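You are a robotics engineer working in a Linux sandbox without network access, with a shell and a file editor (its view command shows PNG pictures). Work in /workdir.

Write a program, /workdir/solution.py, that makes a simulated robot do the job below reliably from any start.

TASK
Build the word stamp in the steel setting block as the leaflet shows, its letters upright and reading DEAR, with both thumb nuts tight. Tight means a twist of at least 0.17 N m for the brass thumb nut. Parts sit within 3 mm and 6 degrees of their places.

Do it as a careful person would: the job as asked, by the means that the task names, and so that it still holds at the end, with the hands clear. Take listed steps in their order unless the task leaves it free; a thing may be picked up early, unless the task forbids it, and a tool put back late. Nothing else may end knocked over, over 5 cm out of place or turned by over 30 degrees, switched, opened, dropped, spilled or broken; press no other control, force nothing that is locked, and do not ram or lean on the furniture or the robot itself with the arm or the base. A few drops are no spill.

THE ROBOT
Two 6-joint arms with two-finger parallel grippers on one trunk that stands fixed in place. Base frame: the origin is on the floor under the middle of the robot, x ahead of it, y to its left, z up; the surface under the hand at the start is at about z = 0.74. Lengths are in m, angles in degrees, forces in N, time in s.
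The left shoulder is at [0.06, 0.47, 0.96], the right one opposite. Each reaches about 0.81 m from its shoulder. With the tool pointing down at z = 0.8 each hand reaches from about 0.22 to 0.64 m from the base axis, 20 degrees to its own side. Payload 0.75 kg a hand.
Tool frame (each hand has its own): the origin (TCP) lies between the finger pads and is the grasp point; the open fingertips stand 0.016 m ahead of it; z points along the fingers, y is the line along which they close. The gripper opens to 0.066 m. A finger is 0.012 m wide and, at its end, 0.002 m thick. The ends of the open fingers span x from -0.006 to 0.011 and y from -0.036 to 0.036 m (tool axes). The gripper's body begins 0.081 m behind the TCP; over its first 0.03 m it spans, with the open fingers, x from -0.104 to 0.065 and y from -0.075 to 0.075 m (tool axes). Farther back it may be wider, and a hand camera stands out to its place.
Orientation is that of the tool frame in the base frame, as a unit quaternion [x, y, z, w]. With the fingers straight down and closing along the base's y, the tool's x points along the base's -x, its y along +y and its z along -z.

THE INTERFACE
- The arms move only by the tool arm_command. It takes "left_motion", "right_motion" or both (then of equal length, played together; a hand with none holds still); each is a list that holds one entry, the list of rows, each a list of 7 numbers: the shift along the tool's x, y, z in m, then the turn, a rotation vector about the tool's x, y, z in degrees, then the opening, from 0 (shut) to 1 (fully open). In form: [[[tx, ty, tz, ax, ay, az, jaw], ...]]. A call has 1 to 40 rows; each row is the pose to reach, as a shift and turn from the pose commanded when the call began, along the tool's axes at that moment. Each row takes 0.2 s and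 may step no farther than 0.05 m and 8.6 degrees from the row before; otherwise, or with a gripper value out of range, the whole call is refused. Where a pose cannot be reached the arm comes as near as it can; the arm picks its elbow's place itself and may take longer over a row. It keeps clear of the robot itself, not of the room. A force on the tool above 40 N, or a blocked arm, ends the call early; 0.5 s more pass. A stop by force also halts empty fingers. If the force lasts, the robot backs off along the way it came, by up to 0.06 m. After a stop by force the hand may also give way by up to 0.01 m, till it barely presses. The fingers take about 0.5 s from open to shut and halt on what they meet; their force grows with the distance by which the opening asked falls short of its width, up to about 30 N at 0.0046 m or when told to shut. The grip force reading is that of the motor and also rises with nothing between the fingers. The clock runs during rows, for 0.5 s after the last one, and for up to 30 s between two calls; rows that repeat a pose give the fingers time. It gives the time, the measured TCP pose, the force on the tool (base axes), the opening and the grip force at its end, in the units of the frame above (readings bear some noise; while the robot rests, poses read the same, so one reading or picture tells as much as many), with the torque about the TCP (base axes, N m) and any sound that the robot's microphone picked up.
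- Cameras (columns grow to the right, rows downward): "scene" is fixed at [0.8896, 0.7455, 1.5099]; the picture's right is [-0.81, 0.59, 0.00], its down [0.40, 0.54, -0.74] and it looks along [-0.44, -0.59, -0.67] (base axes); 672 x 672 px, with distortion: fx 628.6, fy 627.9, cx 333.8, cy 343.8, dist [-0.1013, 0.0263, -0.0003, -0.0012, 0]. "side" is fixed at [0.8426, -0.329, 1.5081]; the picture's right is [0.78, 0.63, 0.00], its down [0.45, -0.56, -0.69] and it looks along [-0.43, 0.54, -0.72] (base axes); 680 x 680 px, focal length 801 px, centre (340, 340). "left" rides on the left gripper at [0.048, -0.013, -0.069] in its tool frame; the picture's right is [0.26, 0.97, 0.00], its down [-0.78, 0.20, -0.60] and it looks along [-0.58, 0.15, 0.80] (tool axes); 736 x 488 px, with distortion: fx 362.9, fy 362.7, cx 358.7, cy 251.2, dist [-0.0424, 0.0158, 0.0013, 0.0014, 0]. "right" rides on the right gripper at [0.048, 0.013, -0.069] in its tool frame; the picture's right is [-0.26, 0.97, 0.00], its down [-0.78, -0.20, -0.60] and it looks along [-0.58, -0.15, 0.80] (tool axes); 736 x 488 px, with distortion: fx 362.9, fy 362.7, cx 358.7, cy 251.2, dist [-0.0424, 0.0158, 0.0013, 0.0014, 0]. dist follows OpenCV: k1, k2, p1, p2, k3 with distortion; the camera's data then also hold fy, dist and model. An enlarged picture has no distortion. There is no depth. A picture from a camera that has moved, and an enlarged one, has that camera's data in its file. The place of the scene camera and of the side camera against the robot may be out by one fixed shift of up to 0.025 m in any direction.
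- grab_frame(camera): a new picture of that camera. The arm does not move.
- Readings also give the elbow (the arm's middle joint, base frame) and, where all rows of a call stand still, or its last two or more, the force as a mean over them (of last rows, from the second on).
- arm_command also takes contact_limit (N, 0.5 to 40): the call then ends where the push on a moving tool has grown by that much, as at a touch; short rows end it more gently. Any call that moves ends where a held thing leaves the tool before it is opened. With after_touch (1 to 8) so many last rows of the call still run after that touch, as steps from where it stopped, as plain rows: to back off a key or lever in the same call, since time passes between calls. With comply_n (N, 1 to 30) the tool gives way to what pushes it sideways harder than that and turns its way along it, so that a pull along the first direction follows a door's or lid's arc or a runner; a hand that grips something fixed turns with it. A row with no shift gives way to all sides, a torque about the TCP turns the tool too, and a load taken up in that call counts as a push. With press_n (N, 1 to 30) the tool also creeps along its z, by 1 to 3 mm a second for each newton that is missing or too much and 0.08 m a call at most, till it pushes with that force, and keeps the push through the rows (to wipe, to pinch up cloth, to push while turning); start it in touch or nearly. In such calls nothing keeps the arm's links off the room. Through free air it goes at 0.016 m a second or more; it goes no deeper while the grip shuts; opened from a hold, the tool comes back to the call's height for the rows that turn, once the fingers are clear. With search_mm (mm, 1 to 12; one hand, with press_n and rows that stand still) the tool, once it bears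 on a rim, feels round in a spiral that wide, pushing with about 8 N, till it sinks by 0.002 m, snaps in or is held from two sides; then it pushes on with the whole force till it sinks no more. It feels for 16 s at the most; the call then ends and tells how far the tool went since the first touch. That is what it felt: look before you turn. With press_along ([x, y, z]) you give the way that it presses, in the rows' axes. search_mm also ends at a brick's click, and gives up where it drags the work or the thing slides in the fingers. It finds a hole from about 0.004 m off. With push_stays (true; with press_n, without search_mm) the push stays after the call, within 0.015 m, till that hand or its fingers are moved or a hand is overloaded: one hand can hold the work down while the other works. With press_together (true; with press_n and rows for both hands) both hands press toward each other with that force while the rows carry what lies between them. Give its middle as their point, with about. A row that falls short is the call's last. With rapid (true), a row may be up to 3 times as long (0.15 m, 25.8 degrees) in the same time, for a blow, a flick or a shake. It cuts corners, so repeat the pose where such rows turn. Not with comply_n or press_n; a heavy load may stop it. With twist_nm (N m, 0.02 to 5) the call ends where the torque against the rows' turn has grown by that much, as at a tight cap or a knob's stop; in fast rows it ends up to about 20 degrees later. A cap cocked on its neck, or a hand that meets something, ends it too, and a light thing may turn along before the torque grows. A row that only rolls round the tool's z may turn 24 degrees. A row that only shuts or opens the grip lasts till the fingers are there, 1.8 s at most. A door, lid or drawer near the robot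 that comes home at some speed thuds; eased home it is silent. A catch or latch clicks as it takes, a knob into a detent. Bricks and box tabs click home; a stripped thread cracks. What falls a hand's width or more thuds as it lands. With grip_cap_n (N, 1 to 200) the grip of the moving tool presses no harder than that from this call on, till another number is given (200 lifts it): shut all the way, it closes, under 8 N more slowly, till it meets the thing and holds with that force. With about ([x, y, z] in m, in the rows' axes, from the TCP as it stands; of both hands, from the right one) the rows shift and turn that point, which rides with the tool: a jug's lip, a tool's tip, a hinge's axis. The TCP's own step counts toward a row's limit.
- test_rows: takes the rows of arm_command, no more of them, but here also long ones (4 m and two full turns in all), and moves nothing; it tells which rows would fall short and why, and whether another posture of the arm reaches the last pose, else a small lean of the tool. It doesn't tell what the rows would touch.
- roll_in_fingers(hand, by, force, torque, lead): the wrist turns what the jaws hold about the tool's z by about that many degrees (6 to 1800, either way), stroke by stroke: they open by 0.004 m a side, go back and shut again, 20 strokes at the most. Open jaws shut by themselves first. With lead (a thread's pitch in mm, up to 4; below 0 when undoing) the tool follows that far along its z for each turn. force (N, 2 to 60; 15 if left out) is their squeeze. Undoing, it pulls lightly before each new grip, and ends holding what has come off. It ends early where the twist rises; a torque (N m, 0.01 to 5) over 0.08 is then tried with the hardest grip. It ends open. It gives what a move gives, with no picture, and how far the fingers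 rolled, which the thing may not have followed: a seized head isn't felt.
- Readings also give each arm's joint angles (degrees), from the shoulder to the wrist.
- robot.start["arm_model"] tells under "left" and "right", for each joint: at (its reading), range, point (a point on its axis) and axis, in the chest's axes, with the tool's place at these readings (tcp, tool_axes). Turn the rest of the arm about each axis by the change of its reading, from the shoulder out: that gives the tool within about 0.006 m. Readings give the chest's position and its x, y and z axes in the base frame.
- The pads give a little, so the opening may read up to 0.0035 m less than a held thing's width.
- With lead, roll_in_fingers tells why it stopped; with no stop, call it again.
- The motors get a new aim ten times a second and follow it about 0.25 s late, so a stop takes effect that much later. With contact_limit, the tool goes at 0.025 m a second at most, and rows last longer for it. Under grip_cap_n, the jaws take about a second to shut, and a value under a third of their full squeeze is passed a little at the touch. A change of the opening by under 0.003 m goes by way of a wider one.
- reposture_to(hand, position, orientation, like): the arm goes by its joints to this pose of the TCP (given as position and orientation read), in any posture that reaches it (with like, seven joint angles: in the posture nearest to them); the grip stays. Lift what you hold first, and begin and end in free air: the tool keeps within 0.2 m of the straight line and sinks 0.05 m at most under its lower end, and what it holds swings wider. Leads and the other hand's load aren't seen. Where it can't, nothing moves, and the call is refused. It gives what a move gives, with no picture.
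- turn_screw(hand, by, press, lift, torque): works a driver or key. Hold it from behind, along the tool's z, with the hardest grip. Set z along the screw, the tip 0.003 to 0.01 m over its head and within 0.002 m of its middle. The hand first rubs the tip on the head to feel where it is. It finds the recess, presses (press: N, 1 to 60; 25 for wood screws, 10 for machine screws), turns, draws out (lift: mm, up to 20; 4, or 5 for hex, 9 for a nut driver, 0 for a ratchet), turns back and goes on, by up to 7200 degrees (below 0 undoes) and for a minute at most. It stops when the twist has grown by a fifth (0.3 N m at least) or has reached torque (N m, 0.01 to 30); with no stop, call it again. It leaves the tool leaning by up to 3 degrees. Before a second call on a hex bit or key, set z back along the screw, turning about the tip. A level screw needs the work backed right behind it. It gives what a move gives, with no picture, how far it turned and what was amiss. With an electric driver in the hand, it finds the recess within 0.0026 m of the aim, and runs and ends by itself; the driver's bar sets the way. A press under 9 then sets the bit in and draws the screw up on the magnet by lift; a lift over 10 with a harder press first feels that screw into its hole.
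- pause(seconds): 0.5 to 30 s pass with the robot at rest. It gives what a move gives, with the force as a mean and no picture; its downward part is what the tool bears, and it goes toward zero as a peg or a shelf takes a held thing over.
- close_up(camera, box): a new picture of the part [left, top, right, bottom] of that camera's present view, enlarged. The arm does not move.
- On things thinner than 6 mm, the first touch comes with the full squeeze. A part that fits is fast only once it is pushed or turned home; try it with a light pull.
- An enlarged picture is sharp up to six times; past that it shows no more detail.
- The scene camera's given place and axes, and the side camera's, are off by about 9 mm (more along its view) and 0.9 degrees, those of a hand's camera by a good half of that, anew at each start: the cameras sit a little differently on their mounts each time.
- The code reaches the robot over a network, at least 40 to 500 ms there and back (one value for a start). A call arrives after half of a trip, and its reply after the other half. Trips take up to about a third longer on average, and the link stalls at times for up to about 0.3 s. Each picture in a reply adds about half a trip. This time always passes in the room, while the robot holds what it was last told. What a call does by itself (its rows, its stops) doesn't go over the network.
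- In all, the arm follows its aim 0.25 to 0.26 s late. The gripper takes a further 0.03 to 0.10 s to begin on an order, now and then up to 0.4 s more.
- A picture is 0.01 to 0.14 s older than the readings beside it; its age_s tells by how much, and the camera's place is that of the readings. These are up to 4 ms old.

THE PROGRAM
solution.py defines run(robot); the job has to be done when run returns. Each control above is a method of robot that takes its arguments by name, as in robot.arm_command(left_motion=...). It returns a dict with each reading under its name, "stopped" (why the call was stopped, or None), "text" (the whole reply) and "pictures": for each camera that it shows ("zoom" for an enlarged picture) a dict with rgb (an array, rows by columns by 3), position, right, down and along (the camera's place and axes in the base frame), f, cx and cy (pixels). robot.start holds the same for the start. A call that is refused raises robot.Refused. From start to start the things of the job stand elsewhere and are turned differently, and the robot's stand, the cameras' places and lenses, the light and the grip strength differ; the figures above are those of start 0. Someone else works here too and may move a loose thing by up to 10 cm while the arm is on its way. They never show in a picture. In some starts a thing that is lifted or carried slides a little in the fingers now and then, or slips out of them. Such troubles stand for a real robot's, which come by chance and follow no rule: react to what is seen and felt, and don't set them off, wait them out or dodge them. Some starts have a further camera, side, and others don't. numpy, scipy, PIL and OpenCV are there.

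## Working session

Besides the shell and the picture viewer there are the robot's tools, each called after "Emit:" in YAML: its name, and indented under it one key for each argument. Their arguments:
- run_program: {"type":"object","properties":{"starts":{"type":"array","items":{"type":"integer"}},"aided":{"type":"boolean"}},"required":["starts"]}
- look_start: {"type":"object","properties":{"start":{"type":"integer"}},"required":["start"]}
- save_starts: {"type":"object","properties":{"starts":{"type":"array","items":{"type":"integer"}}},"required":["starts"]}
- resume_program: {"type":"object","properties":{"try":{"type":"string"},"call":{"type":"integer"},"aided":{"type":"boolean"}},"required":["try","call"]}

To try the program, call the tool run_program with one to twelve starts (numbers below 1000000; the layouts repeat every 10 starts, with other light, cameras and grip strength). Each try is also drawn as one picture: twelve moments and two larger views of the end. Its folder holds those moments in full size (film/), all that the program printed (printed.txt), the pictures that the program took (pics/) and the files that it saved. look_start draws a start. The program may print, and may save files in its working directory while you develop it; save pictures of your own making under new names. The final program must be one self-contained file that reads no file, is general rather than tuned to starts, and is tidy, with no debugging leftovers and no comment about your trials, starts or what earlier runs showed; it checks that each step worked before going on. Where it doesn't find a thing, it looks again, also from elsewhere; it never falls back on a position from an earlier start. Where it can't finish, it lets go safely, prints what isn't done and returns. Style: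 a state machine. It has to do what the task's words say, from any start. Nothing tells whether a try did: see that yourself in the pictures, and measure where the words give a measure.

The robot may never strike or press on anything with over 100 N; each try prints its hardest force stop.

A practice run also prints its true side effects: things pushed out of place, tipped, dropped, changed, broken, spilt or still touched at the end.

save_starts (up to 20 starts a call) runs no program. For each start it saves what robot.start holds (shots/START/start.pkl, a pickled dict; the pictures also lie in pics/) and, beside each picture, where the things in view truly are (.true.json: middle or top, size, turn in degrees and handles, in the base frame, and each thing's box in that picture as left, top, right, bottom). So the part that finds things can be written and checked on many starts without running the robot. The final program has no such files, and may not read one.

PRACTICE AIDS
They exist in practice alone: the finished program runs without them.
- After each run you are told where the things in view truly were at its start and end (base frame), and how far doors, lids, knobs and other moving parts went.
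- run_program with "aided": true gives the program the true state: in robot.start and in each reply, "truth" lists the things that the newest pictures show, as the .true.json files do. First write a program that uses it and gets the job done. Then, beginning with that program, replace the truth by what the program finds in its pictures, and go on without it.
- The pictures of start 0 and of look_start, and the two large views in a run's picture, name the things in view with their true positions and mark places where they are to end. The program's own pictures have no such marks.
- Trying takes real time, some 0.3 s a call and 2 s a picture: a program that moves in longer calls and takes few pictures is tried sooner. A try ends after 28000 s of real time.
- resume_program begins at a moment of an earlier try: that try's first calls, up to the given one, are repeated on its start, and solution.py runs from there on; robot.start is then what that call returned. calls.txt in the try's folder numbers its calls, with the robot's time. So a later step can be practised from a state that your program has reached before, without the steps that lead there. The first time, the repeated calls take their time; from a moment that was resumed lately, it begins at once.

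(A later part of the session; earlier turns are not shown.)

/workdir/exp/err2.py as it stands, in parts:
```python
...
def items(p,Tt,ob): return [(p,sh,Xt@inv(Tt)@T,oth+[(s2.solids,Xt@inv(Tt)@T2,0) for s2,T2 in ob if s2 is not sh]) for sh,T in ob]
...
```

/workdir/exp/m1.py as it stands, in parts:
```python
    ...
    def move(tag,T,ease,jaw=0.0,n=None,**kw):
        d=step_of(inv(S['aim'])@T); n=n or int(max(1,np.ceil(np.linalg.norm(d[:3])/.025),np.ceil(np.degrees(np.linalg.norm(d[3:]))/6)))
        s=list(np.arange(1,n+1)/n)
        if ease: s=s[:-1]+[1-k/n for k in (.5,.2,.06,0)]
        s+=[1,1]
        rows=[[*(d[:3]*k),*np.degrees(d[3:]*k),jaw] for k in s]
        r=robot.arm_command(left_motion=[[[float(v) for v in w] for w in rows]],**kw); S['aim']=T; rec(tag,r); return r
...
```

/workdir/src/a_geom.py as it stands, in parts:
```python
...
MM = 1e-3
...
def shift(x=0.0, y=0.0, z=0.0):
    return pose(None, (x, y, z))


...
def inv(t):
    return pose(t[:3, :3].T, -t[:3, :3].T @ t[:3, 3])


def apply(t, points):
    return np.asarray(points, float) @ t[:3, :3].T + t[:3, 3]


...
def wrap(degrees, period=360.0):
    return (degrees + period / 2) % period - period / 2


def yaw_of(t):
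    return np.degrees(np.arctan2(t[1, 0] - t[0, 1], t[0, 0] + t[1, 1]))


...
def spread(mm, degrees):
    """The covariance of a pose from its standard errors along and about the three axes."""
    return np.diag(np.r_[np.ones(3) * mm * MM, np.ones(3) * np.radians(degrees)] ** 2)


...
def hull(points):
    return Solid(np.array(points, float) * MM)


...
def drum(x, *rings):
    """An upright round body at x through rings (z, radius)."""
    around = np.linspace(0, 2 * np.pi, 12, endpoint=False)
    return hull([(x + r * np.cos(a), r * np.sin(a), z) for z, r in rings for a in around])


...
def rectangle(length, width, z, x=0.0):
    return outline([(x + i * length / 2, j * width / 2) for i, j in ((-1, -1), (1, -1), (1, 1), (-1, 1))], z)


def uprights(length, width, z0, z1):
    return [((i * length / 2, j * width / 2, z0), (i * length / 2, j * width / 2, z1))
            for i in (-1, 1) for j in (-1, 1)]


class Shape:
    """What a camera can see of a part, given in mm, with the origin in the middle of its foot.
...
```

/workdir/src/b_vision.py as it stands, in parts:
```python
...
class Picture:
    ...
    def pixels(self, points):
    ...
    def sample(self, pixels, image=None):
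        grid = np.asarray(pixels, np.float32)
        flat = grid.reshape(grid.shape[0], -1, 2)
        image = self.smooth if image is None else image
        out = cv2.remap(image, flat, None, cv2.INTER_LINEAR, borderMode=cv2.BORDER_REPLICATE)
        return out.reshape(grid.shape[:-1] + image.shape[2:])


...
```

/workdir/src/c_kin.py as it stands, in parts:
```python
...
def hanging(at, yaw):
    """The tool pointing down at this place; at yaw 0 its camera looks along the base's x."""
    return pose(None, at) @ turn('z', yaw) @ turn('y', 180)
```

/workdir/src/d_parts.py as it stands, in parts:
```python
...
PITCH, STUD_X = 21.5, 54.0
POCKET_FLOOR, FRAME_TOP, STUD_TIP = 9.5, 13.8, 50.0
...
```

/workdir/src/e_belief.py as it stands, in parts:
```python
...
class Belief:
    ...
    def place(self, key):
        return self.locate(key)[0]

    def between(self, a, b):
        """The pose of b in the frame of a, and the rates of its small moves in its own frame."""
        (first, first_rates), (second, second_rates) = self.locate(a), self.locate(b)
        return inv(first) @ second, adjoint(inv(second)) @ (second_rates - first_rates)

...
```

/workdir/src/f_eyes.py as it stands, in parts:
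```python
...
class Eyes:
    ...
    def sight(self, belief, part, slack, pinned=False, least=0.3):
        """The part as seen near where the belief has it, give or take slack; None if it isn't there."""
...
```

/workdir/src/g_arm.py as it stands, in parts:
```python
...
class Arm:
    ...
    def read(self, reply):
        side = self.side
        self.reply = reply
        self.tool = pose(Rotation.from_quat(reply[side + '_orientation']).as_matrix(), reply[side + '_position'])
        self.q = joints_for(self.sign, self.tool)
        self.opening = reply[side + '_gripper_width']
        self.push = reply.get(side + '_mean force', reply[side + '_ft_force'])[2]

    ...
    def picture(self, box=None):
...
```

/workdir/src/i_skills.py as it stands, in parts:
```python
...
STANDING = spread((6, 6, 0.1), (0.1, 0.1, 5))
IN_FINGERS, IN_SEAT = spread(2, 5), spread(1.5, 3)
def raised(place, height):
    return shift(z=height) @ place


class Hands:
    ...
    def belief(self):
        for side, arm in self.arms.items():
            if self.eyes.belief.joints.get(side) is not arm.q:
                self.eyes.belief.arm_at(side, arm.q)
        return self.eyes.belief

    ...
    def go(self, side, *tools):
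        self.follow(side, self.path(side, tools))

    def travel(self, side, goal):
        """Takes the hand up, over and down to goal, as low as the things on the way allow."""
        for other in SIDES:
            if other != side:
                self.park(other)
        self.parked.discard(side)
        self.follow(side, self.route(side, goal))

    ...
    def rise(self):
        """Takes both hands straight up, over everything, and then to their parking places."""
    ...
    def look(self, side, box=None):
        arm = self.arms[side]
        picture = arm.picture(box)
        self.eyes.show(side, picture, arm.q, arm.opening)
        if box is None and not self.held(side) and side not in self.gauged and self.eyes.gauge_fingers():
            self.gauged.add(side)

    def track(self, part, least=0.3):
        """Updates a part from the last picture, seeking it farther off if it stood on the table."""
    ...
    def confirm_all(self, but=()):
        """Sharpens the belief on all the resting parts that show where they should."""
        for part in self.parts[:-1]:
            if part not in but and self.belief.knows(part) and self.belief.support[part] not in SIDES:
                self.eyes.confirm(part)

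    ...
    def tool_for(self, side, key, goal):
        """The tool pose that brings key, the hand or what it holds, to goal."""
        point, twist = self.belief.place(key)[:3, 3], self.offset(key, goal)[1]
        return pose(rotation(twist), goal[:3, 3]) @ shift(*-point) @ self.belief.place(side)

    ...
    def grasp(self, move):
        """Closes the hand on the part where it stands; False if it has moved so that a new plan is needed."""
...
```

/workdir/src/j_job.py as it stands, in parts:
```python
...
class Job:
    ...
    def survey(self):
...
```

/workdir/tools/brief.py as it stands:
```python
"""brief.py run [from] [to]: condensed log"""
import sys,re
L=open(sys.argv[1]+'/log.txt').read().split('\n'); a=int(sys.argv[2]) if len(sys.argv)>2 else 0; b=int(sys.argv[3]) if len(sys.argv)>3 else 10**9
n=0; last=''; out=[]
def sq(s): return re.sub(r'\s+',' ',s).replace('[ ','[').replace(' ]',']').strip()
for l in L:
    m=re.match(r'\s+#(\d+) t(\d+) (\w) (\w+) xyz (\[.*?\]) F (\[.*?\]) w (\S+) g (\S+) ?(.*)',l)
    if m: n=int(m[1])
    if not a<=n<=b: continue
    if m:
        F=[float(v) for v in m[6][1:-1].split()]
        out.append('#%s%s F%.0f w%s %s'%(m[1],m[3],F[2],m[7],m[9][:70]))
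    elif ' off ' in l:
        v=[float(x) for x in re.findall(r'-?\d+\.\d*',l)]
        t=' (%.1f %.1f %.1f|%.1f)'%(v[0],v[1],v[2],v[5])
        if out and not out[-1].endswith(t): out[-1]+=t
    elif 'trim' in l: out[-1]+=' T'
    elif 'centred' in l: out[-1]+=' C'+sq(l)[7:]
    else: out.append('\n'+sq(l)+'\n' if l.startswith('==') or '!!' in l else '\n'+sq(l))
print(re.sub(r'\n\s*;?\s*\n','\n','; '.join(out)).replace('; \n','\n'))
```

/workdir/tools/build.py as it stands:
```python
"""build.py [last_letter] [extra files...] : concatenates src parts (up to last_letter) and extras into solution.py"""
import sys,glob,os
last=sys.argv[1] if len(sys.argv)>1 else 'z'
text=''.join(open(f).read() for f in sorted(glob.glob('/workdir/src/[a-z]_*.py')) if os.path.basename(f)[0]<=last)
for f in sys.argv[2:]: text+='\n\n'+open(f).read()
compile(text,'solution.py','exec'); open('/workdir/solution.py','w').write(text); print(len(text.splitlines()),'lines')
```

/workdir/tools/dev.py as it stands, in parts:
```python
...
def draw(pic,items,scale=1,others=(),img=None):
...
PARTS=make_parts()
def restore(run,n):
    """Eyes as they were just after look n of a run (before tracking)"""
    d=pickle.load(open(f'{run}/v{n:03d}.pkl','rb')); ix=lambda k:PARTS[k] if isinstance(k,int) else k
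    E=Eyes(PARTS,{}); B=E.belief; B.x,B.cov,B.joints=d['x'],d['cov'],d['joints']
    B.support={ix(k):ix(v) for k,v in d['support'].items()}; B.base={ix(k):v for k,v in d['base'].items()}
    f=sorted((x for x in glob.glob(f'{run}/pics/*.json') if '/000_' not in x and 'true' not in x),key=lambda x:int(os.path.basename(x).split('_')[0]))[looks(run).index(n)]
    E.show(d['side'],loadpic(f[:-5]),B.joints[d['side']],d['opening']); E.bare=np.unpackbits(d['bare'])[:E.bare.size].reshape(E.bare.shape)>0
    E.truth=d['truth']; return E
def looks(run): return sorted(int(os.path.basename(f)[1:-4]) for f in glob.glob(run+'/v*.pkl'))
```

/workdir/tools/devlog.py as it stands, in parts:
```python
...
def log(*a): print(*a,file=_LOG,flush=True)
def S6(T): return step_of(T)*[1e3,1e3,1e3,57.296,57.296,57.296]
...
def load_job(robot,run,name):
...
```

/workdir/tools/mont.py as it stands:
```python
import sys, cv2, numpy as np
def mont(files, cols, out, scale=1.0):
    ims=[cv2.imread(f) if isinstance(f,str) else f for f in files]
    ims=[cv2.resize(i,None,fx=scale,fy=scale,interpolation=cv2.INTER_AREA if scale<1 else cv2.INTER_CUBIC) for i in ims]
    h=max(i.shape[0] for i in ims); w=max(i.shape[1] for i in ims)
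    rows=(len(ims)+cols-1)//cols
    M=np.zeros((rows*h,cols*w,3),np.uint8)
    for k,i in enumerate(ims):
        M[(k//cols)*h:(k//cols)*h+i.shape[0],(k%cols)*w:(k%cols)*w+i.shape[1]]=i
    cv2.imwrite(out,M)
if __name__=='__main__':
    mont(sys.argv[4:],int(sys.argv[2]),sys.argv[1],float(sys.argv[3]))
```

```bash
cd /workdir; for r in 021_start30 021_start39 024_start30 024_start39; do echo $r; grep -A3 -E "== (INSERT|SET_DOWN)" runs/$r/log.txt | grep -E "sight" | sed 's/  */ /g' | cut -c1-110; done; python tools/brief.py runs/024_start39 18 48
```

```text
021_start30
 sight frame ok 0.77/0.81 paint moved [-2.58 0.07 0.14 0.17 0.3 -0.06]
 sight letter D ok 0.94/0.71 paint moved [-0.25 -0.45 0.22 -1.07 0.09 -1.05]
 sight letter E ok 0.94/0.80 paint moved [ 0.28 -0.69 -0.19 -1.07 0.09 -0.65]
 sight letter E ok 0.91/0.68 paint moved [-0.56 -0.02 -0.97 -0.49 1.08 -0.02]
021_start39
 sight frame ok 0.79/0.75 paint moved [-1.34 0.05 0.23 -0.44 0.35 0.15]
 sight letter D ok 0.94/0.82 paint moved [-0.05 -0.21 0.61 -1.1 -0.3 0.19]
 sight letter E NO 0.77/0.70 nopaint moved [ 0.43 1.71 0.09 -1.27 -0.63 -0.35]
 sight letter E ok 0.96/0.72 paint moved [-0.75 0.13 -0.27 -0.47 -0.09 -0.26]
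 sight letter A ok 0.97/0.71 paint moved [-0. 0.12 -0.28 -0.51 -0.55 -0.3 ]
024_start30
 sight frame ok 0.75/0.82 paint moved [-1.64 -0.04 0.16 -0.44 0.63 -0.18]
 sight letter D ok 1.00/0.68 paint moved [ 0.02 0.02 -0.42 -0.32 0.17 1.06]
 sight letter E ok 0.88/0.82 paint moved [ 0.4 -0.6 0.26 -0.91 0.18 -0.37]
 sight letter E ok 0.94/0.72 paint moved [-0.03 -0.3 0.18 -0.86 0.09 -0.28]
 sight letter A ok 0.89/0.69 paint moved [ 0.31 0.24 -0.27 0.1 -0.67 0.4 ]
 sight letter R ok 0.86/0.76 paint moved [-1.58 -0.3 -0.11 -1.38 1.76 1.26]
 sight handle ok 0.74/0.89 paint moved [ 0.34 0.18 -1.53 0.52 0.75 0.37]
 sight handle ok 0.62/0.84 paint moved [-1.7 0.03 0.43 -0.13 -0.84 -0.49]
 sight first nut ok 0.92/0.69 paint moved [ 1.93 0.58 -1.56 1.37 -1.55 -0. ]
024_start39
 sight frame ok 0.76/0.75 paint moved [-1.67 0.07 0.93 -0.4 0.21 0.24]
#18l F1 w50.2  (-0.5 1.7 -1.8|0.2); #19l F1 w50.2  (0.2 0.9 0.7|0.2); #20l F2 w37.6 
== INSERT frame at 20 cpu 23
; #21l F-1 w37.8 
look v022 left
sight frame ok 0.76/0.75 paint moved [-1.67 0.07 0.93 -0.4 0.21 0.24]
-> frame on left [0.81 0.06 21.02 -0.37 -179.47 -0.57] chi 5
sight setting block ok 0.97/0.21 paint moved [-0.63 -0.67 0.38 0.21 0.2 0.1]
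-> setting block on table [446.65 169.84 -0.01 -0.02 0.06 89.63] chi 9; #23l F-3 w37.8 ; #24l F-0 w37.8 
look v025 left
sight frame ok 0.76/0.75 paint moved [-0.08 -0.01 0.06 -0.06 0.03 0.03]
-> frame on left [0.86 0.04 20.98 -0.38 -179.44 -0.68] chi 0 (-0.9 -0.0 -10.5|-0.4) T; #26l F-0 w37.8  (-3.8 3.9 -9.6|0.2) T; #27l F-0 w37.8  (-2.6 1.5 -8.2|0.3) C [-0.07 -0.47] (-2.6 1.5 -14.7|0.3); #28l F0 w37.8  (-2.7 1.7 -14.3|0.2); #29l F-0 w37.8  (-1.8 1.1 -11.6|0.0); #30l F-0 w37.8  (-0.5 0.1 -9.1|0.0); #31l F-0 w37.8  (-0.3 -0.2 -8.9|0.0); #32l F1 w37.8  (0.5 -0.5 -7.1|0.1); #33l F2 w37.8  (0.9 0.0 -6.2|0.3); #34l F2 w37.6  (0.8 0.9 -5.8|0.2); #35l F3 w37.5  (0.7 1.0 -5.2|0.1); #36l F7 w37.5  (0.5 0.8 -5.0|0.0); #37l F6 w37.5  (0.4 1.2 -3.1|-0.1); #38l F11 w37.6  (0.4 1.2 -3.1|-0.1); #39l F6 w37.6  (0.6 1.0 -3.2|-0.1); #40l F6 w37.6  (-1.5 1.3 -3.8|2.0); #41l F0 w37.5 
look v042 left
sight frame ok 0.80/0.75 paint moved [0.44 -0.04 0.26 -0.08 -1.83 0.23]
surprise frame 198
-> frame on left [0.42 0.02 20.74 0.75 178.74 0.75] chi 198
surprise setting block 49 (-10.4 -19.9 -5.4|-0.6) T; #43l F-0 w37.5  (-9.4 -3.6 -5.4|2.8) T; #44l F-0 w37.5  (-2.4 0.7 -5.8|1.3) T; #45l F-0 w37.5  (-2.1 0.9 -5.5|0.9) T; #46l F-0 w37.5  C [-0.34 -0.39] (-1.1 1.7 -11.8|0.6); #47l F0 w37.5  (-0.7 1.7 -11.3|0.5); #48l F-0 w37.5  (-0.7 1.5 -10.0|0.1)
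```

```bash
cd /workdir; cat > exp/t_zoom.py <<'E'
exec(open('/workdir/tools/dev.py').read())
out=[]
for run,n,box in (('runs/020_start30',14,(250,0,490,350)),('runs/020_start30',23,(250,0,490,400))):
    E=restore(run,n); p=PARTS[1]
    E.track(p,spread(2,3),.04)
    im=cv2.resize(E.picture.rgb[:,:,::-1].astype(np.uint8),None,fx=3,fy=3,interpolation=cv2.INTER_CUBIC)
    im=draw(E.picture,[(p.look.shape,E.belief.between(E.camera,p)[0])],3,[],im); x0,y0,x1,y1=box
    out.append(im[y0*3:y1*3,x0*3:x1*3])
mont(out,2,'view/m.png',1.0)
E
python exp/t_zoom.py
```

```text
(no output)
```

View /workdir/view/m.png

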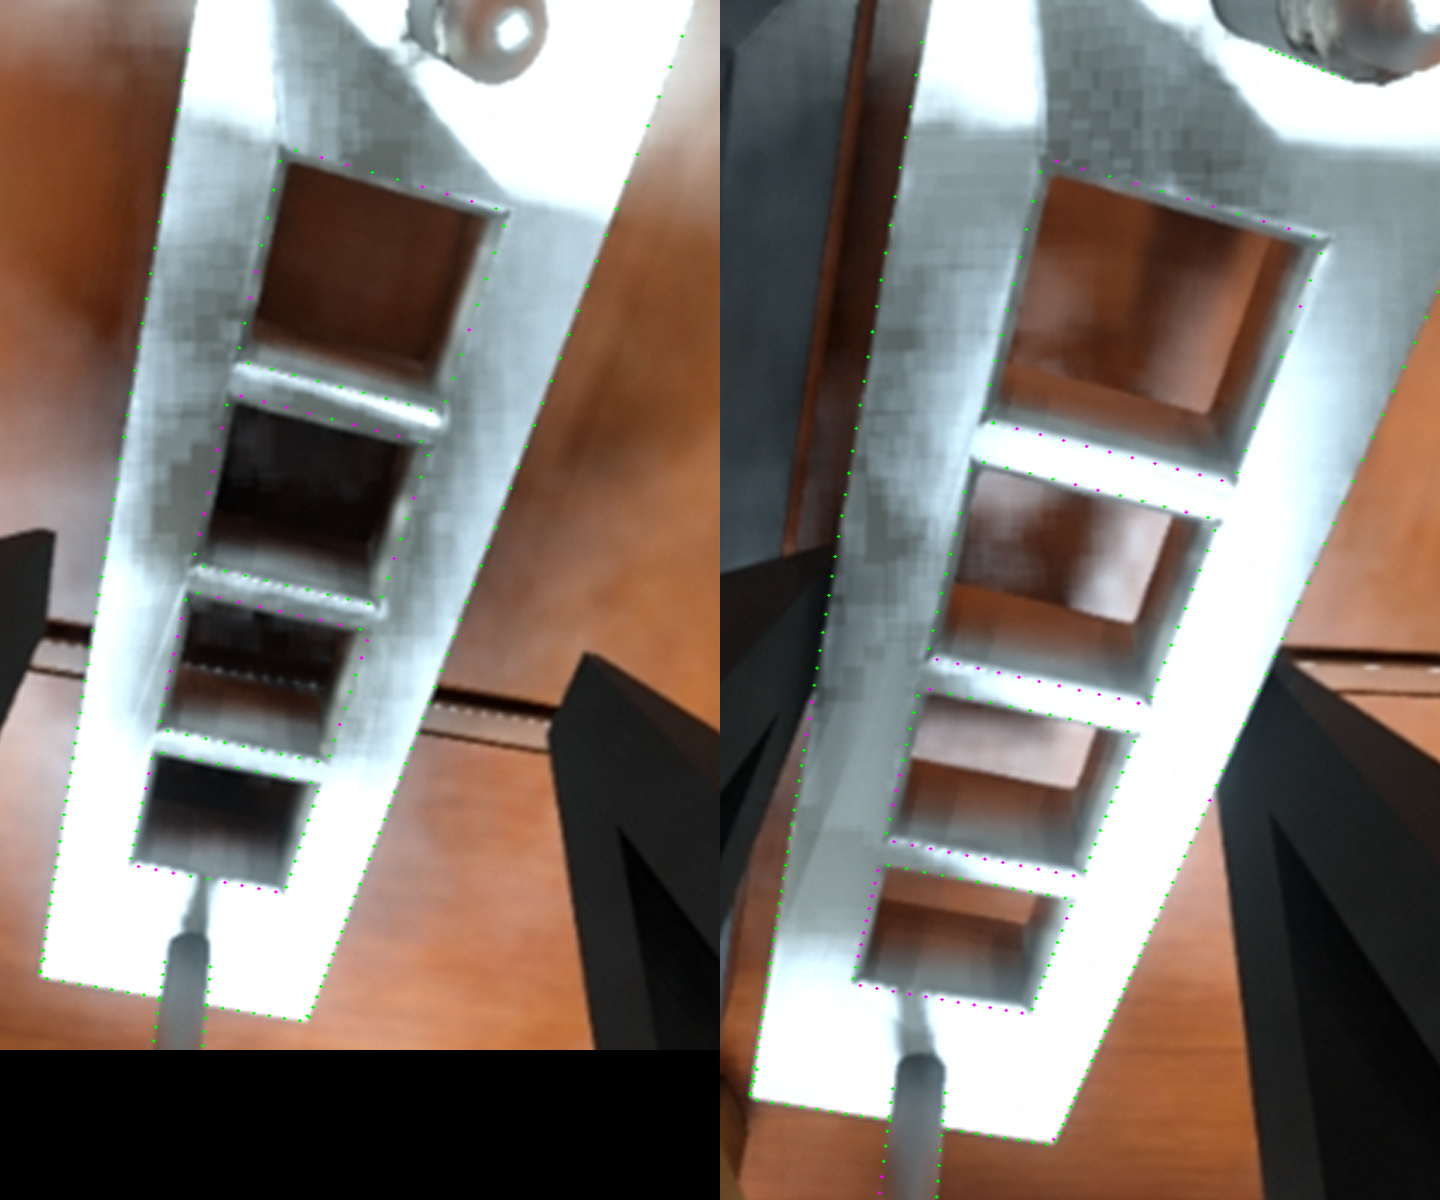

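```bash
cd /workdir; cat > exp/x_meas.py <<'E'
def _run(robot):
    job=Job(robot); H=job.hands; H.rise(); job.survey(); arm=H.arms['left']
    def zoom(part,pt,half):
        px=H.eyes.picture.pixels(apply(H.belief.between(H.eyes.camera,part)[0],np.array(pt)*MM))
        x,y=np.clip(px,half+1,[736-half-1,488-half-1]); return [int(x-half),int(y-half),int(x+half),int(y+half)]
    for part,yaw,back,pts in ((job.frame,0,.035,[(0,0,14),(-54,0,14),(54,0,14)]),(job.frame,90,.02,[(0,0,14),(54,0,30)]),(job.block,90,.035,[(-64,18,16),(64,-18,16)]),(job.handle,90,.03,[(54,0,9)])):
        P=H.belief.place(part); y=wrap(yaw_of(P)+yaw,180)
        H.travel('left',hanging(P[:3,3]+(0,0,.075),y)@shift(x=-back)); H.look('left'); H.confirm_all(); H.track(part)
        boxes=[zoom(part,p,80) for p in pts]
        for b in boxes: H.look('left',b)
E
python tools/build.py z tools/devlog.py exp/x_meas.py
```

```text
1752 lines
```

Emit:
run_program:
  starts: [39]

```text
start 39: the program ran to its end; ended at 66 s after 24 calls; force stops 0; side effects: none; picture: runs/025_start39/film.png
truly, at the start (base frame, m): steel setting block middle [0.455, 0.17, 0.748], turned -90.0 degrees; letter frame middle [0.369, 0.102, 0.765], turned -89.0 degrees; letter block middle [0.516, 0.213, 0.756], turned -138.0 degrees; letter block middle [0.376, 0.332, 0.756], turned 151.0 degrees; letter block middle [0.418, 0.019, 0.756], turned -170.0 degrees; letter block middle [0.492, 0.293, 0.756], turned 28.0 degrees; red stamp handle middle [0.307, 0.214, 0.768], turned -98.0 degrees; brass thumb nut middle [0.383, -0.03, 0.747], turned 19.0 degrees; brass thumb nut middle [0.489, 0.012, 0.747], turned -103.0 degrees; teal cipher disc middle [0.39, -0.105, 0.746], turned 12.0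 degrees; white end cap middle [0.315, -0.115, 0.75], turned 90.0 degrees; yellow cipher disc middle [0.47, -0.105, 0.746], turned 137.0 degrees; red cipher disc middle [0.39, -0.185, 0.746], turned -176.0 degrees; steel knurled nut middle [0.312, -0.19, 0.747], turned 90.0 degrees; purple cipher disc middle [0.47, -0.185, 0.746], turned -82.0 degrees; pencil middle [0.621, 0.06, 0.827], turned 91.0 degrees
truly, at the end (base frame, m): steel setting block middle [0.455, 0.17, 0.748], turned -90.0 degrees; letter frame middle [0.369, 0.102, 0.765], turned -89.0 degrees; letter block middle [0.516, 0.213, 0.756], turned -138.0 degrees; letter block middle [0.376, 0.332, 0.756], turned 151.0 degrees; letter block middle [0.418, 0.019, 0.756], turned -170.0 degrees; letter block middle [0.492, 0.293, 0.756], turned 28.0 degrees; red stamp handle middle [0.307, 0.214, 0.768], turned -98.0 degrees; brass thumb nut middle [0.383, -0.03, 0.747], turned 19.0 degrees; brass thumb nut middle [0.489, 0.012, 0.747], turned -103.0 degrees; used-up tape core middle [0.545, 0.32, 0.749], turned 90.0 degrees; tape spool middle [0.617, 0.161, 0.784], turned 160.0 degrees; tape roll middle [0.621, 0.16, 0.783], turned 160.0 degrees; tape dispenser middle [0.618, 0.161, 0.768], turned 160.0 degrees; black pen middle [0.632, 0.246, 0.745], turned 22.0 degrees; colored pencil middle [0.621, 0.077, 0.827], turned 89.0 degrees; ink pad lid middle [0.571, 0.41, 0.743], turned to 178.0 degrees (shut 0.0, open 178.0)
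truly, parts that move: ink pad lid turns from 0 (shut) to 178 (open) degrees: 178 at the start, 178 to 178 on the way, 178 at the end
```

```bash
cd /workdir; ls runs/025_start39/pics/*.png | tr '\n' ' '; grep look runs/025_start39/log.txt | tr '\n' ' '; python tools/mont.py view/m.png 4 0.5 $(ls runs/025_start39/pics/*zoom.png)
```

```text
runs/025_start39/pics/000_left.png runs/025_start39/pics/000_right.png runs/025_start39/pics/000_scene.png runs/025_start39/pics/000_side.png runs/025_start39/pics/007_left.png runs/025_start39/pics/010_left.png runs/025_start39/pics/013_left.png runs/025_start39/pics/014_zoom.png runs/025_start39/pics/015_zoom.png runs/025_start39/pics/016_zoom.png runs/025_start39/pics/019_left.png runs/025_start39/pics/020_zoom.png runs/025_start39/pics/021_zoom.png runs/025_start39/pics/024_left.png runs/025_start39/pics/025_zoom.png runs/025_start39/pics/026_zoom.png runs/025_start39/pics/029_left.png runs/025_start39/pics/030_zoom.png   look v006 left    look v008 left    look v010 left    look v011 left [313, 1, 473, 161]   look v012 left [273, 106, 433, 266]   look v013 left [381, 1, 541, 161]   look v015 left    look v016 left [300, 15, 460, 175]   look v017 left [453, 71, 613, 231]   look v019 left    look v020 left [118, 1, 278, 161]   look v021 left [462, 65, 622, 225]   look v023 left    look v024 left [448, 17, 608, 177] 
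```

View /workdir/view/m.png

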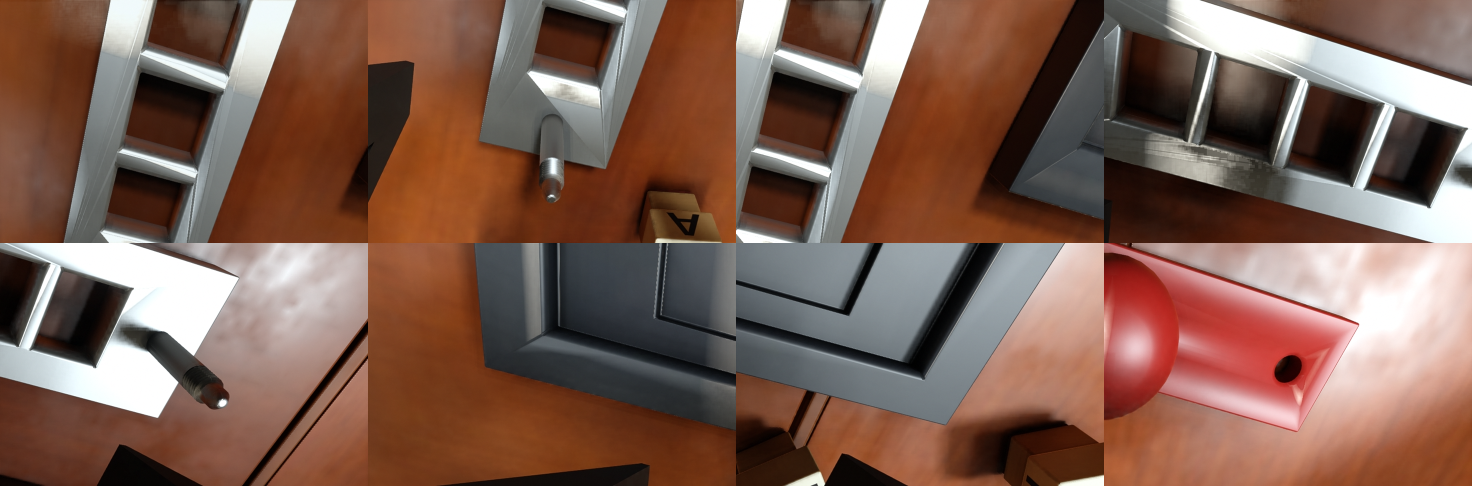

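```bash
cd /workdir; cat > exp/t_rect.py <<'E'
exec(open('/workdir/tools/dev.py').read())
run='runs/025_start39'
def rect(n,i,z,x0,x1,y0,y1,k=14):
    E=restore(run,n); p=PARTS[i]; E.track(p,spread(.5,.5),.02); T=E.belief.between(E.camera,p)[0]
    xs,ys=np.meshgrid(np.arange(x0,x1,1/k),np.arange(y0,y1,1/k))
    im=E.picture.sample(E.picture.pixels(apply(T,np.dstack([xs,ys,np.full(xs.shape,z)])*MM)),E.picture.rgb)[:,:,::-1]
    im=np.ascontiguousarray((255*(im/255)**.7).astype(np.uint8))
    for x in range(int(x0),int(x1)):
        for y in range(int(y0),int(y1)):
            cv2.circle(im,(int((x-x0)*k),int((y-y0)*k)),1 if x%5 or y%5 else 2,(0,255,0) if x%5 or y%5 else (255,0,255),-1)
    print(n,'eye',inv(T)[:3,3]*1e3,E.last.score); return im
mont([rect(16,1,13.8,-25,25,-14,14),rect(17,1,13.8,20,70,-8,20),rect(20,0,16,-82,-32,5,33),rect(21,0,16,32,82,-33,-5)],2,'view/m.png')
E
python exp/t_rect.py
```

```text
16 eye [-15.8   30.03 149.72] 0.7463126843657817
17 eye [-16.87  28.61 149.54] 0.8663366336633663
20 eye [-16.56  15.35 150.82] 0.7966101694915254
21 eye [-17.54  15.46 150.56] 0.7948717948717948
```

View /workdir/view/m.png

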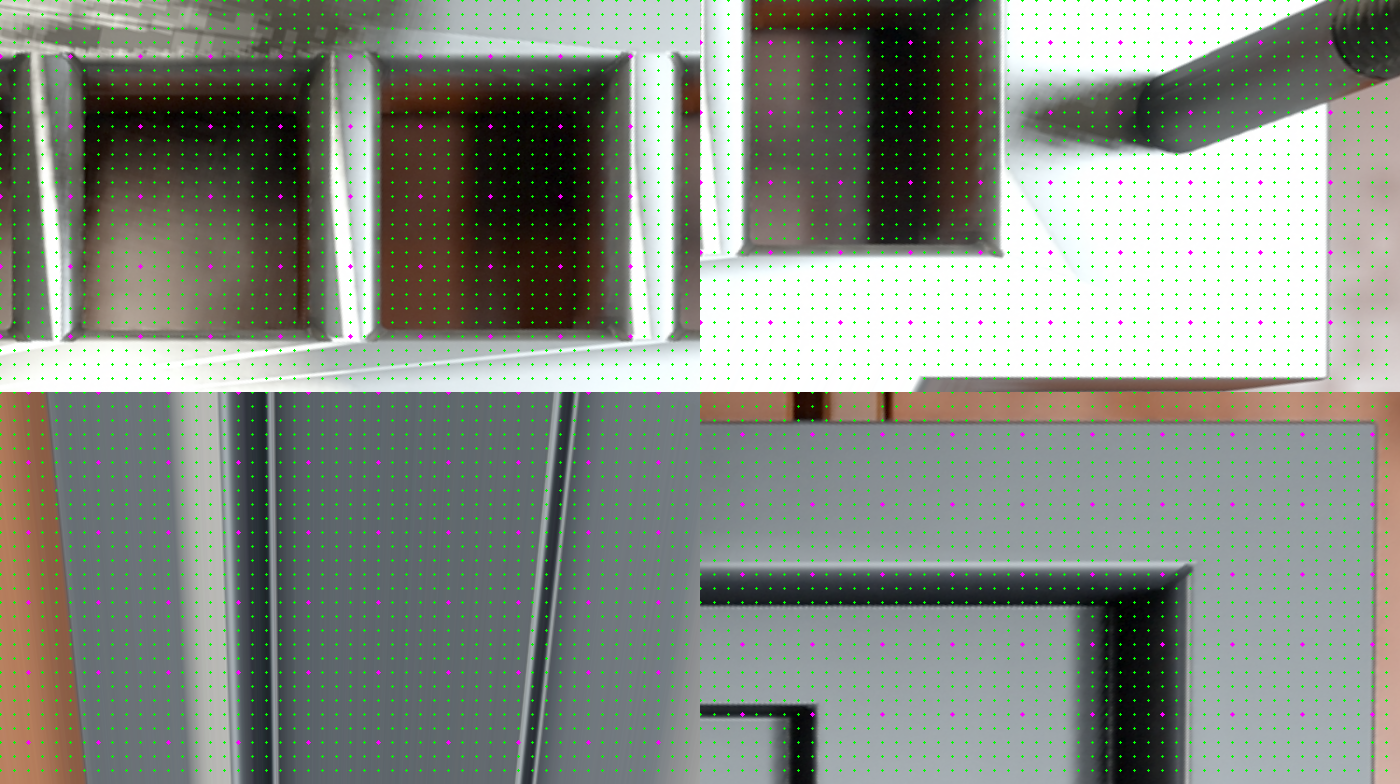

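```bash
cd /workdir
cat > exp/x_shift.py <<'E'
def _run(robot):
    job,d=load_job(robot,'024_start39','s008_PICK'); H=job.hands; arm=H.arms['left']; move=job.move; part=move.part
    def probe(tag):
        H.look('left'); B=H.belief; pred=B.between('left',part)[0]
        s=H.eyes.sight(B,part,spread(2,3),least=.05); got=B.between('left',H.eyes.camera)[0]@H.eyes.last.place
        log('PROBE',tag,'pred',S6(pred)[:3],'seen',S6(got)[:3],'rot',S6(inv(pred)@got)[3:],'%.2f'%H.eyes.last.score)
    grip=arm.grip
    def g(o,**k):
        probe('open'); grip(o,**k); probe('shut')
    arm.grip=g
    H.grasp(move); arm.grip=grip
    for h in (.005,.01,.03):
        H.go('left',raised(H.belief.place('left'),h)); probe('up')
    H.look('left',[290,0,450,160]); H.look('left',[240,270,400,430])
    H.travel('left',H.tool_for('left',part,raised(H.belief.place(job.block),.05))); probe('carried')
E
ls runs/024_start39/s*; python tools/build.py z tools/devlog.py exp/x_shift.py
```

```text
runs/024_start39/s004_SURVEY.pkl
runs/024_start39/s008_CHOOSE.pkl
runs/024_start39/s008_PICK.pkl
runs/024_start39/s020_INSERT.pkl
runs/024_start39/solution.py
1757 lines
```

Emit:
resume_program:
  try: "024_start39"
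  call: 8

```text
start 39: the program ran to its end; ended at 75 s after 27 calls; force stops 0; side effects: stamp frame is still touched; picture: runs/026_start39/film.png
truly, at the start (base frame, m): steel setting block middle [0.455, 0.17, 0.748], turned -90.0 degrees; letter frame middle [0.369, 0.102, 0.765], turned -89.0 degrees; letter block middle [0.516, 0.213, 0.756], turned -138.0 degrees; letter block middle [0.376, 0.332, 0.756], turned 151.0 degrees; letter block middle [0.418, 0.019, 0.756], turned -170.0 degrees; letter block middle [0.492, 0.293, 0.756], turned 28.0 degrees; red stamp handle middle [0.307, 0.214, 0.768], turned -98.0 degrees; brass thumb nut middle [0.383, -0.03, 0.747], turned 19.0 degrees; brass thumb nut middle [0.489, 0.012, 0.747], turned -103.0 degrees; teal cipher disc middle [0.39, -0.105, 0.746], turned 12.0 degrees; white end cap middle [0.315, -0.115, 0.75], turned 90.0 degrees; yellow cipher disc middle [0.47, -0.105, 0.746], turned 137.0 degrees; red cipher disc middle [0.39, -0.185, 0.746], turned -176.0 degrees; steel knurled nut middle [0.312, -0.19, 0.747], turned 90.0 degrees; purple cipher disc middle [0.47, -0.185, 0.746], turned -82.0 degrees; pencil middle [0.621, 0.06, 0.827], turned 91.0 degrees
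truly, at the end (base frame, m): steel setting block middle [0.455, 0.17, 0.748], turned -90.0 degrees; letter frame middle [0.453, 0.174, 0.817], turned -90.0 degrees; letter block middle [0.516, 0.213, 0.756], turned -138.0 degrees; letter block middle [0.376, 0.332, 0.756], turned 151.0 degrees; letter block middle [0.418, 0.019, 0.756], turned -170.0 degrees; letter block middle [0.492, 0.293, 0.756], turned 28.0 degrees; red stamp handle middle [0.307, 0.214, 0.768], turned -98.0 degrees; brass thumb nut middle [0.383, -0.03, 0.747], turned 19.0 degrees; brass thumb nut middle [0.489, 0.012, 0.747], turned -103.0 degrees; tape spool middle [0.617, 0.161, 0.784], turned 160.0 degrees; tape roll middle [0.621, 0.16, 0.783], turned 160.0 degrees; tape dispenser middle [0.618, 0.161, 0.768], turned 160.0 degrees; used-up tape core middle [0.545, 0.32, 0.749], turned 90.0 degrees; colored pencil middle [0.621, 0.077, 0.827], turned 89.0 degrees; colored pencil middle [0.621, 0.069, 0.826], turned 90.0 degrees; black pen middle [0.632, 0.246, 0.745], turned 22.0 degrees
```

```bash
cd /workdir; grep "PROBE\|look\|#" runs/026_start39/log.txt | sed 's/  */ /g' | tail -32
```

```text
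 #10 t37 l arm_ xyz [368.7 96.2 825.7] F [ 0.79 -1.04 1.76] w 65.9 g 0 
 look v011 left 
 #12 t41 l arm_ xyz [367.4 95.1 784.3] F [ 1.1 -0.88 1.68] w 49.8 g 0 
 look v013 left 
 #14 t44 l arm_ xyz [365.7 96.7 767.9] F [-3.05 3.88 1.19] w 49.8 g 0 
 #15 t46 l arm_ xyz [369.3 91.5 767.9] F [-2.5 3.5 0.8] w 49.8 g 0 
 #16 t48 l arm_ xyz [368.3 92.4 767.1] F [-0.5 0.7 -0.3] w 49.8 g 0 
 #17 t49 l arm_ xyz [368.4 92.7 767. ] F [ 0.2 -0.8 0. ] w 49.8 g 0 
 #18 t51 l arm_ xyz [367.1 94.5 766.8] F [0.1 0.6 1. ] w 49.8 g 0 
 #19 t53 l arm_ xyz [366.8 94.8 766.7] F [-0.11 0.17 1.4 ] w 49.8 g 0 
 #20 t54 l arm_ xyz [366. 95.5 764.8] F [-2.69 3.25 1.48] w 49.8 g 0 
 #21 t56 l arm_ xyz [366. 95.6 764.1] F [-0.65 0.95 1.84] w 49.8 g 0 
 #22 t58 l arm_ xyz [365.3 96.7 761.9] F [-2.33 2.94 1.37] w 49.8 g 0 
 look v023 left 
PROBE open pred [ 3.16 -1.46 21.4 ] seen [ 3.13 -1.66 20.91] rot [-0.58 -0.09 -0.02] 0.82
 #24 t61 l arm_ xyz [365.5 96.6 761.9] F [-1.63 2.7 3.48] w 37.5 g 34 
 look v025 left 
PROBE shut pred [ 3.08 -1.22 21.5 ] seen [ 3.11 0.13 21. ] rot [-0.04 -0.06 0.01] 0.80
 #26 t63 l arm_ xyz [363.4 97.5 763.5] F [ 1.38 -1.7 -4.85] w 37.5 g 32 
 look v027 left 
PROBE up pred [ 3.08 0. 21.5 ] seen [ 3.12 0.1 20.92] rot [-0.55 0.06 0.13] 0.80
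 #28 t66 l arm_ xyz [364.7 96.5 773.6] F [ 1.22 -1.82 -5.16] w 37.5 g 33 
 look v029 left 
PROBE up pred [ 3.08 0. 21.5 ] seen [ 2.31 0.13 21.13] rot [-0.6 0.43 0.24] 0.86
 #30 t69 l arm_ xyz [366. 97.5 804.1] F [ 1.77 -2.42 -4.98] w 37.5 g 33 
 look v031 left 
PROBE up pred [ 3.08 0. 21.5 ] seen [ 2.26 0.16 21.21] rot [-0.7 0.25 0.13] 0.84
 look v032 left [290, 0, 450, 160]
 look v033 left [240, 270, 400, 430]
 #34 t74 l arm_ xyz [452.6 170.1 812.7] F [-4.6 4.07 -1.18] w 37.5 g 33 
 look v035 left 
PROBE carried pred [ 3.08 -0. 21.5 ] seen [ 2.3 0.1 21.08] rot [-0.65 0.43 0.26] 0.78
```

```bash
cd /workdir; cat > exp/t_frame.py <<'E'
exec(open('/workdir/tools/dev.py').read())
def shape(wins,rods=True,webs=False):
    lines = rectangle(130, 38, FRAME_TOP) + rectangle(130, 38, 0) + uprights(130, 38, 0, FRAME_TOP)
    for slot in range(4):
        for l,w,z in wins: lines += rectangle(l,w,z,(slot - 1.5) * PITCH)
    studs = (-STUD_X, STUD_X)
    solids = [box(-65, 65, -19, 19, 0, FRAME_TOP)]
    if webs:
        def wall(x0,x1): return hull([(x,y,z) for y in (-19,19) for x,z in ((x0,0),(x1,0),(x0,12.6),(x1,12.6),(x0+.9*(x0>-60),13.8),(x1-.9*(x1<60),13.8))])
        solids=[wall(-65,-40.7),wall(40.7,65)]+[wall(c-2.3,c+2.3) for c in (-21.5,0,21.5)]+[hull([(x,s*y,z) for x in(-65,65) for y,z in((19,0),(19,13.8),(10.25,13.8),(9.35,12.6),(9.35,0))]) for s in(1,-1)]
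    solids+= [drum(x, (0, 3), (45, 3), (STUD_TIP, 1.2)) for x in studs]
    return Shape(lines, rods=[(x, 3, 16, 44) for x in studs] if rods else (), solids=solids)
V={'old':shape([(18.3,20,13.8)]),'none':shape([]),'17.2':shape([(17.2,19.2,13.8)]),'inner':shape([(16.9,18.7,12.6)],webs=True),'both':shape([(16.9,18.7,12.6),(18.7,20.5,13.8)],webs=True)}
cases=[('020_start30',(12,14),(23,26)),('021_start30',(12,14),None),('021_start39',(10,12),None),('024_start30',(12,14),None),('024_start39',(10,12),None),('026_start39',(11,13),(23,25,27,29,31,32,35))]
f=PARTS[1]
for run,pre,held in cases:
    run='runs/'+run
    if held is None: held=[n for n in looks(run) if n>pre[1]][:2]
    Es={n:restore(run,n) for n in list(pre)+list(held)}
    x0=Es[held[0]].belief.between('left',f)[0][0,3]*1e3; print(run,'pred x %.2f'%x0)
    for name,sh in V.items():
        f.look.shape=sh; o=[]
        for n,E in Es.items():
            B=E.belief
            if n in pre:
                ref=Es[pre[1]].belief.place(f); E.sight(B,f,STANDING,least=.02); d=inv(ref)@B.place(E.camera)@E.last.place
                sg=np.sign((inv(B.place('left'))@ref)[0,0]); o.append('[%5.2f]'%(d[0,3]*1e3*sg))
            else:
                E.sight(B,f,IN_FINGERS,least=.02); g=B.between('left',E.camera)[0]@E.last.place; o.append('%5.2f/%4.1f(%.2f)'%(g[0,3]*1e3,g[2,3]*1e3,E.last.score))
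        print('  %-6s'%name,' '.join(o))
E
python exp/t_frame.py
```

```text
runs/020_start30 pred x 1.11
  old    [-1.87] [ 0.08]  3.30/21.8(0.77)  3.21/21.8(0.79)
  none   [-1.87] [ 0.06]  3.31/21.8(0.97)  3.22/21.9(0.97)
  17.2   [-1.81] [-0.22]  3.32/21.9(0.81)  3.23/22.0(0.81)
  inner  [-1.82] [-0.32]  2.99/21.6(0.68)  2.82/21.6(0.71)
  both   [-1.83] [-0.90]  2.91/21.7(0.58)  2.76/21.8(0.60)
runs/021_start30 pred x 0.05
  old    [-1.85] [ 0.15]  2.63/22.7(0.77)  2.61/22.6(0.80)
  none   [-1.83] [ 0.12]  3.36/21.1(0.86)  2.64/22.7(0.98)
  17.2   [-1.81] [-0.18]  2.71/22.8(0.84)  2.65/22.8(0.82)
  inner  [-1.80] [-0.31]  3.38/20.9(0.71)  2.21/22.4(0.72)
  both   [-1.69] [-0.87]  2.19/22.5(0.61)  2.17/22.5(0.61)
runs/021_start39 pred x 0.37
  old    [-1.13] [-0.06]  1.71/21.2(0.79)  1.58/21.2(0.79)
  none   [-1.26] [-0.52]  2.07/21.1(0.95)  1.88/21.1(0.98)
  17.2   [-1.28] [-0.37]  2.17/21.0(0.86)  2.04/21.1(0.89)
  inner  [-1.22] [-0.95]  1.44/21.2(0.79)  1.31/21.2(0.83)
  both   [-1.54] [-0.49]  1.32/21.3(0.68)  1.24/21.3(0.73)
runs/024_start30 pred x -0.40
  old    [-1.56] [ 0.13]  1.23/22.3(0.75)  1.24/22.5(0.75)
  none   [-1.66] [ 0.09]  2.06/22.3(0.83)  1.26/22.5(0.97)
  17.2   [-1.51] [-0.20]  2.10/21.8(0.82)  1.27/22.5(0.82)
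  inner  [-1.65] [-0.33]  0.87/22.2(0.71)  0.87/22.2(0.70)
  both   [-1.65] [-0.88]  0.81/22.3(0.61)  0.79/22.5(0.62)
runs/024_start39 pred x -0.73
  old    [-1.46] [-0.23]  0.93/20.9(0.76)  0.90/21.0(0.76)
  none   [-1.88] [-0.61]  0.97/20.8(0.94)  0.93/21.0(0.98)
  17.2   [-1.66] [-0.50]  1.28/20.6(0.88)  0.98/21.0(0.86)
  inner  [-1.73] [-1.09]  1.08/19.7(0.74)  0.25/20.9(0.79)
  both   [-2.00] [-1.14]  1.41/20.9(0.64)  0.12/21.2(0.75)
runs/026_start39 pred x 3.16
  old    [-0.78] [ 6.96]  6.27/34.0(0.53)  2.41/21.0(0.86)  3.11/21.0(0.80)  2.35/21.0(0.86)  2.31/21.1(0.86)  2.26/21.2(0.84)  2.46/21.4(0.87)
  none   [-1.11] [ 6.87]  1.20/19.3(0.19)  3.13/20.8(0.98)  2.61/21.0(0.99)  2.73/20.9(1.00)  2.35/21.1(1.00)  2.90/21.1(0.95)  2.52/21.6(0.99)
  17.2   [-1.96] [ 6.45]  7.44/32.8(0.52)  2.87/21.0(0.83)  2.79/21.1(0.88)  2.83/21.0(0.87)  2.79/21.1(0.87)  2.68/21.3(0.85)  2.64/21.8(0.85)
  inner  [-0.56] [ 6.09]  5.90/33.4(0.42)  2.19/20.9(0.78)  2.09/21.1(0.79)  2.13/21.1(0.78)  2.06/21.2(0.75)  2.07/21.3(0.76)  2.26/21.1(0.94)
  both   [-1.93] [ 7.30]  5.27/33.5(0.41)  2.18/21.1(0.75)  2.10/21.2(0.76)  2.14/21.2(0.76)  2.10/21.2(0.75)  2.05/21.4(0.77)  2.38/21.2(0.89)
```

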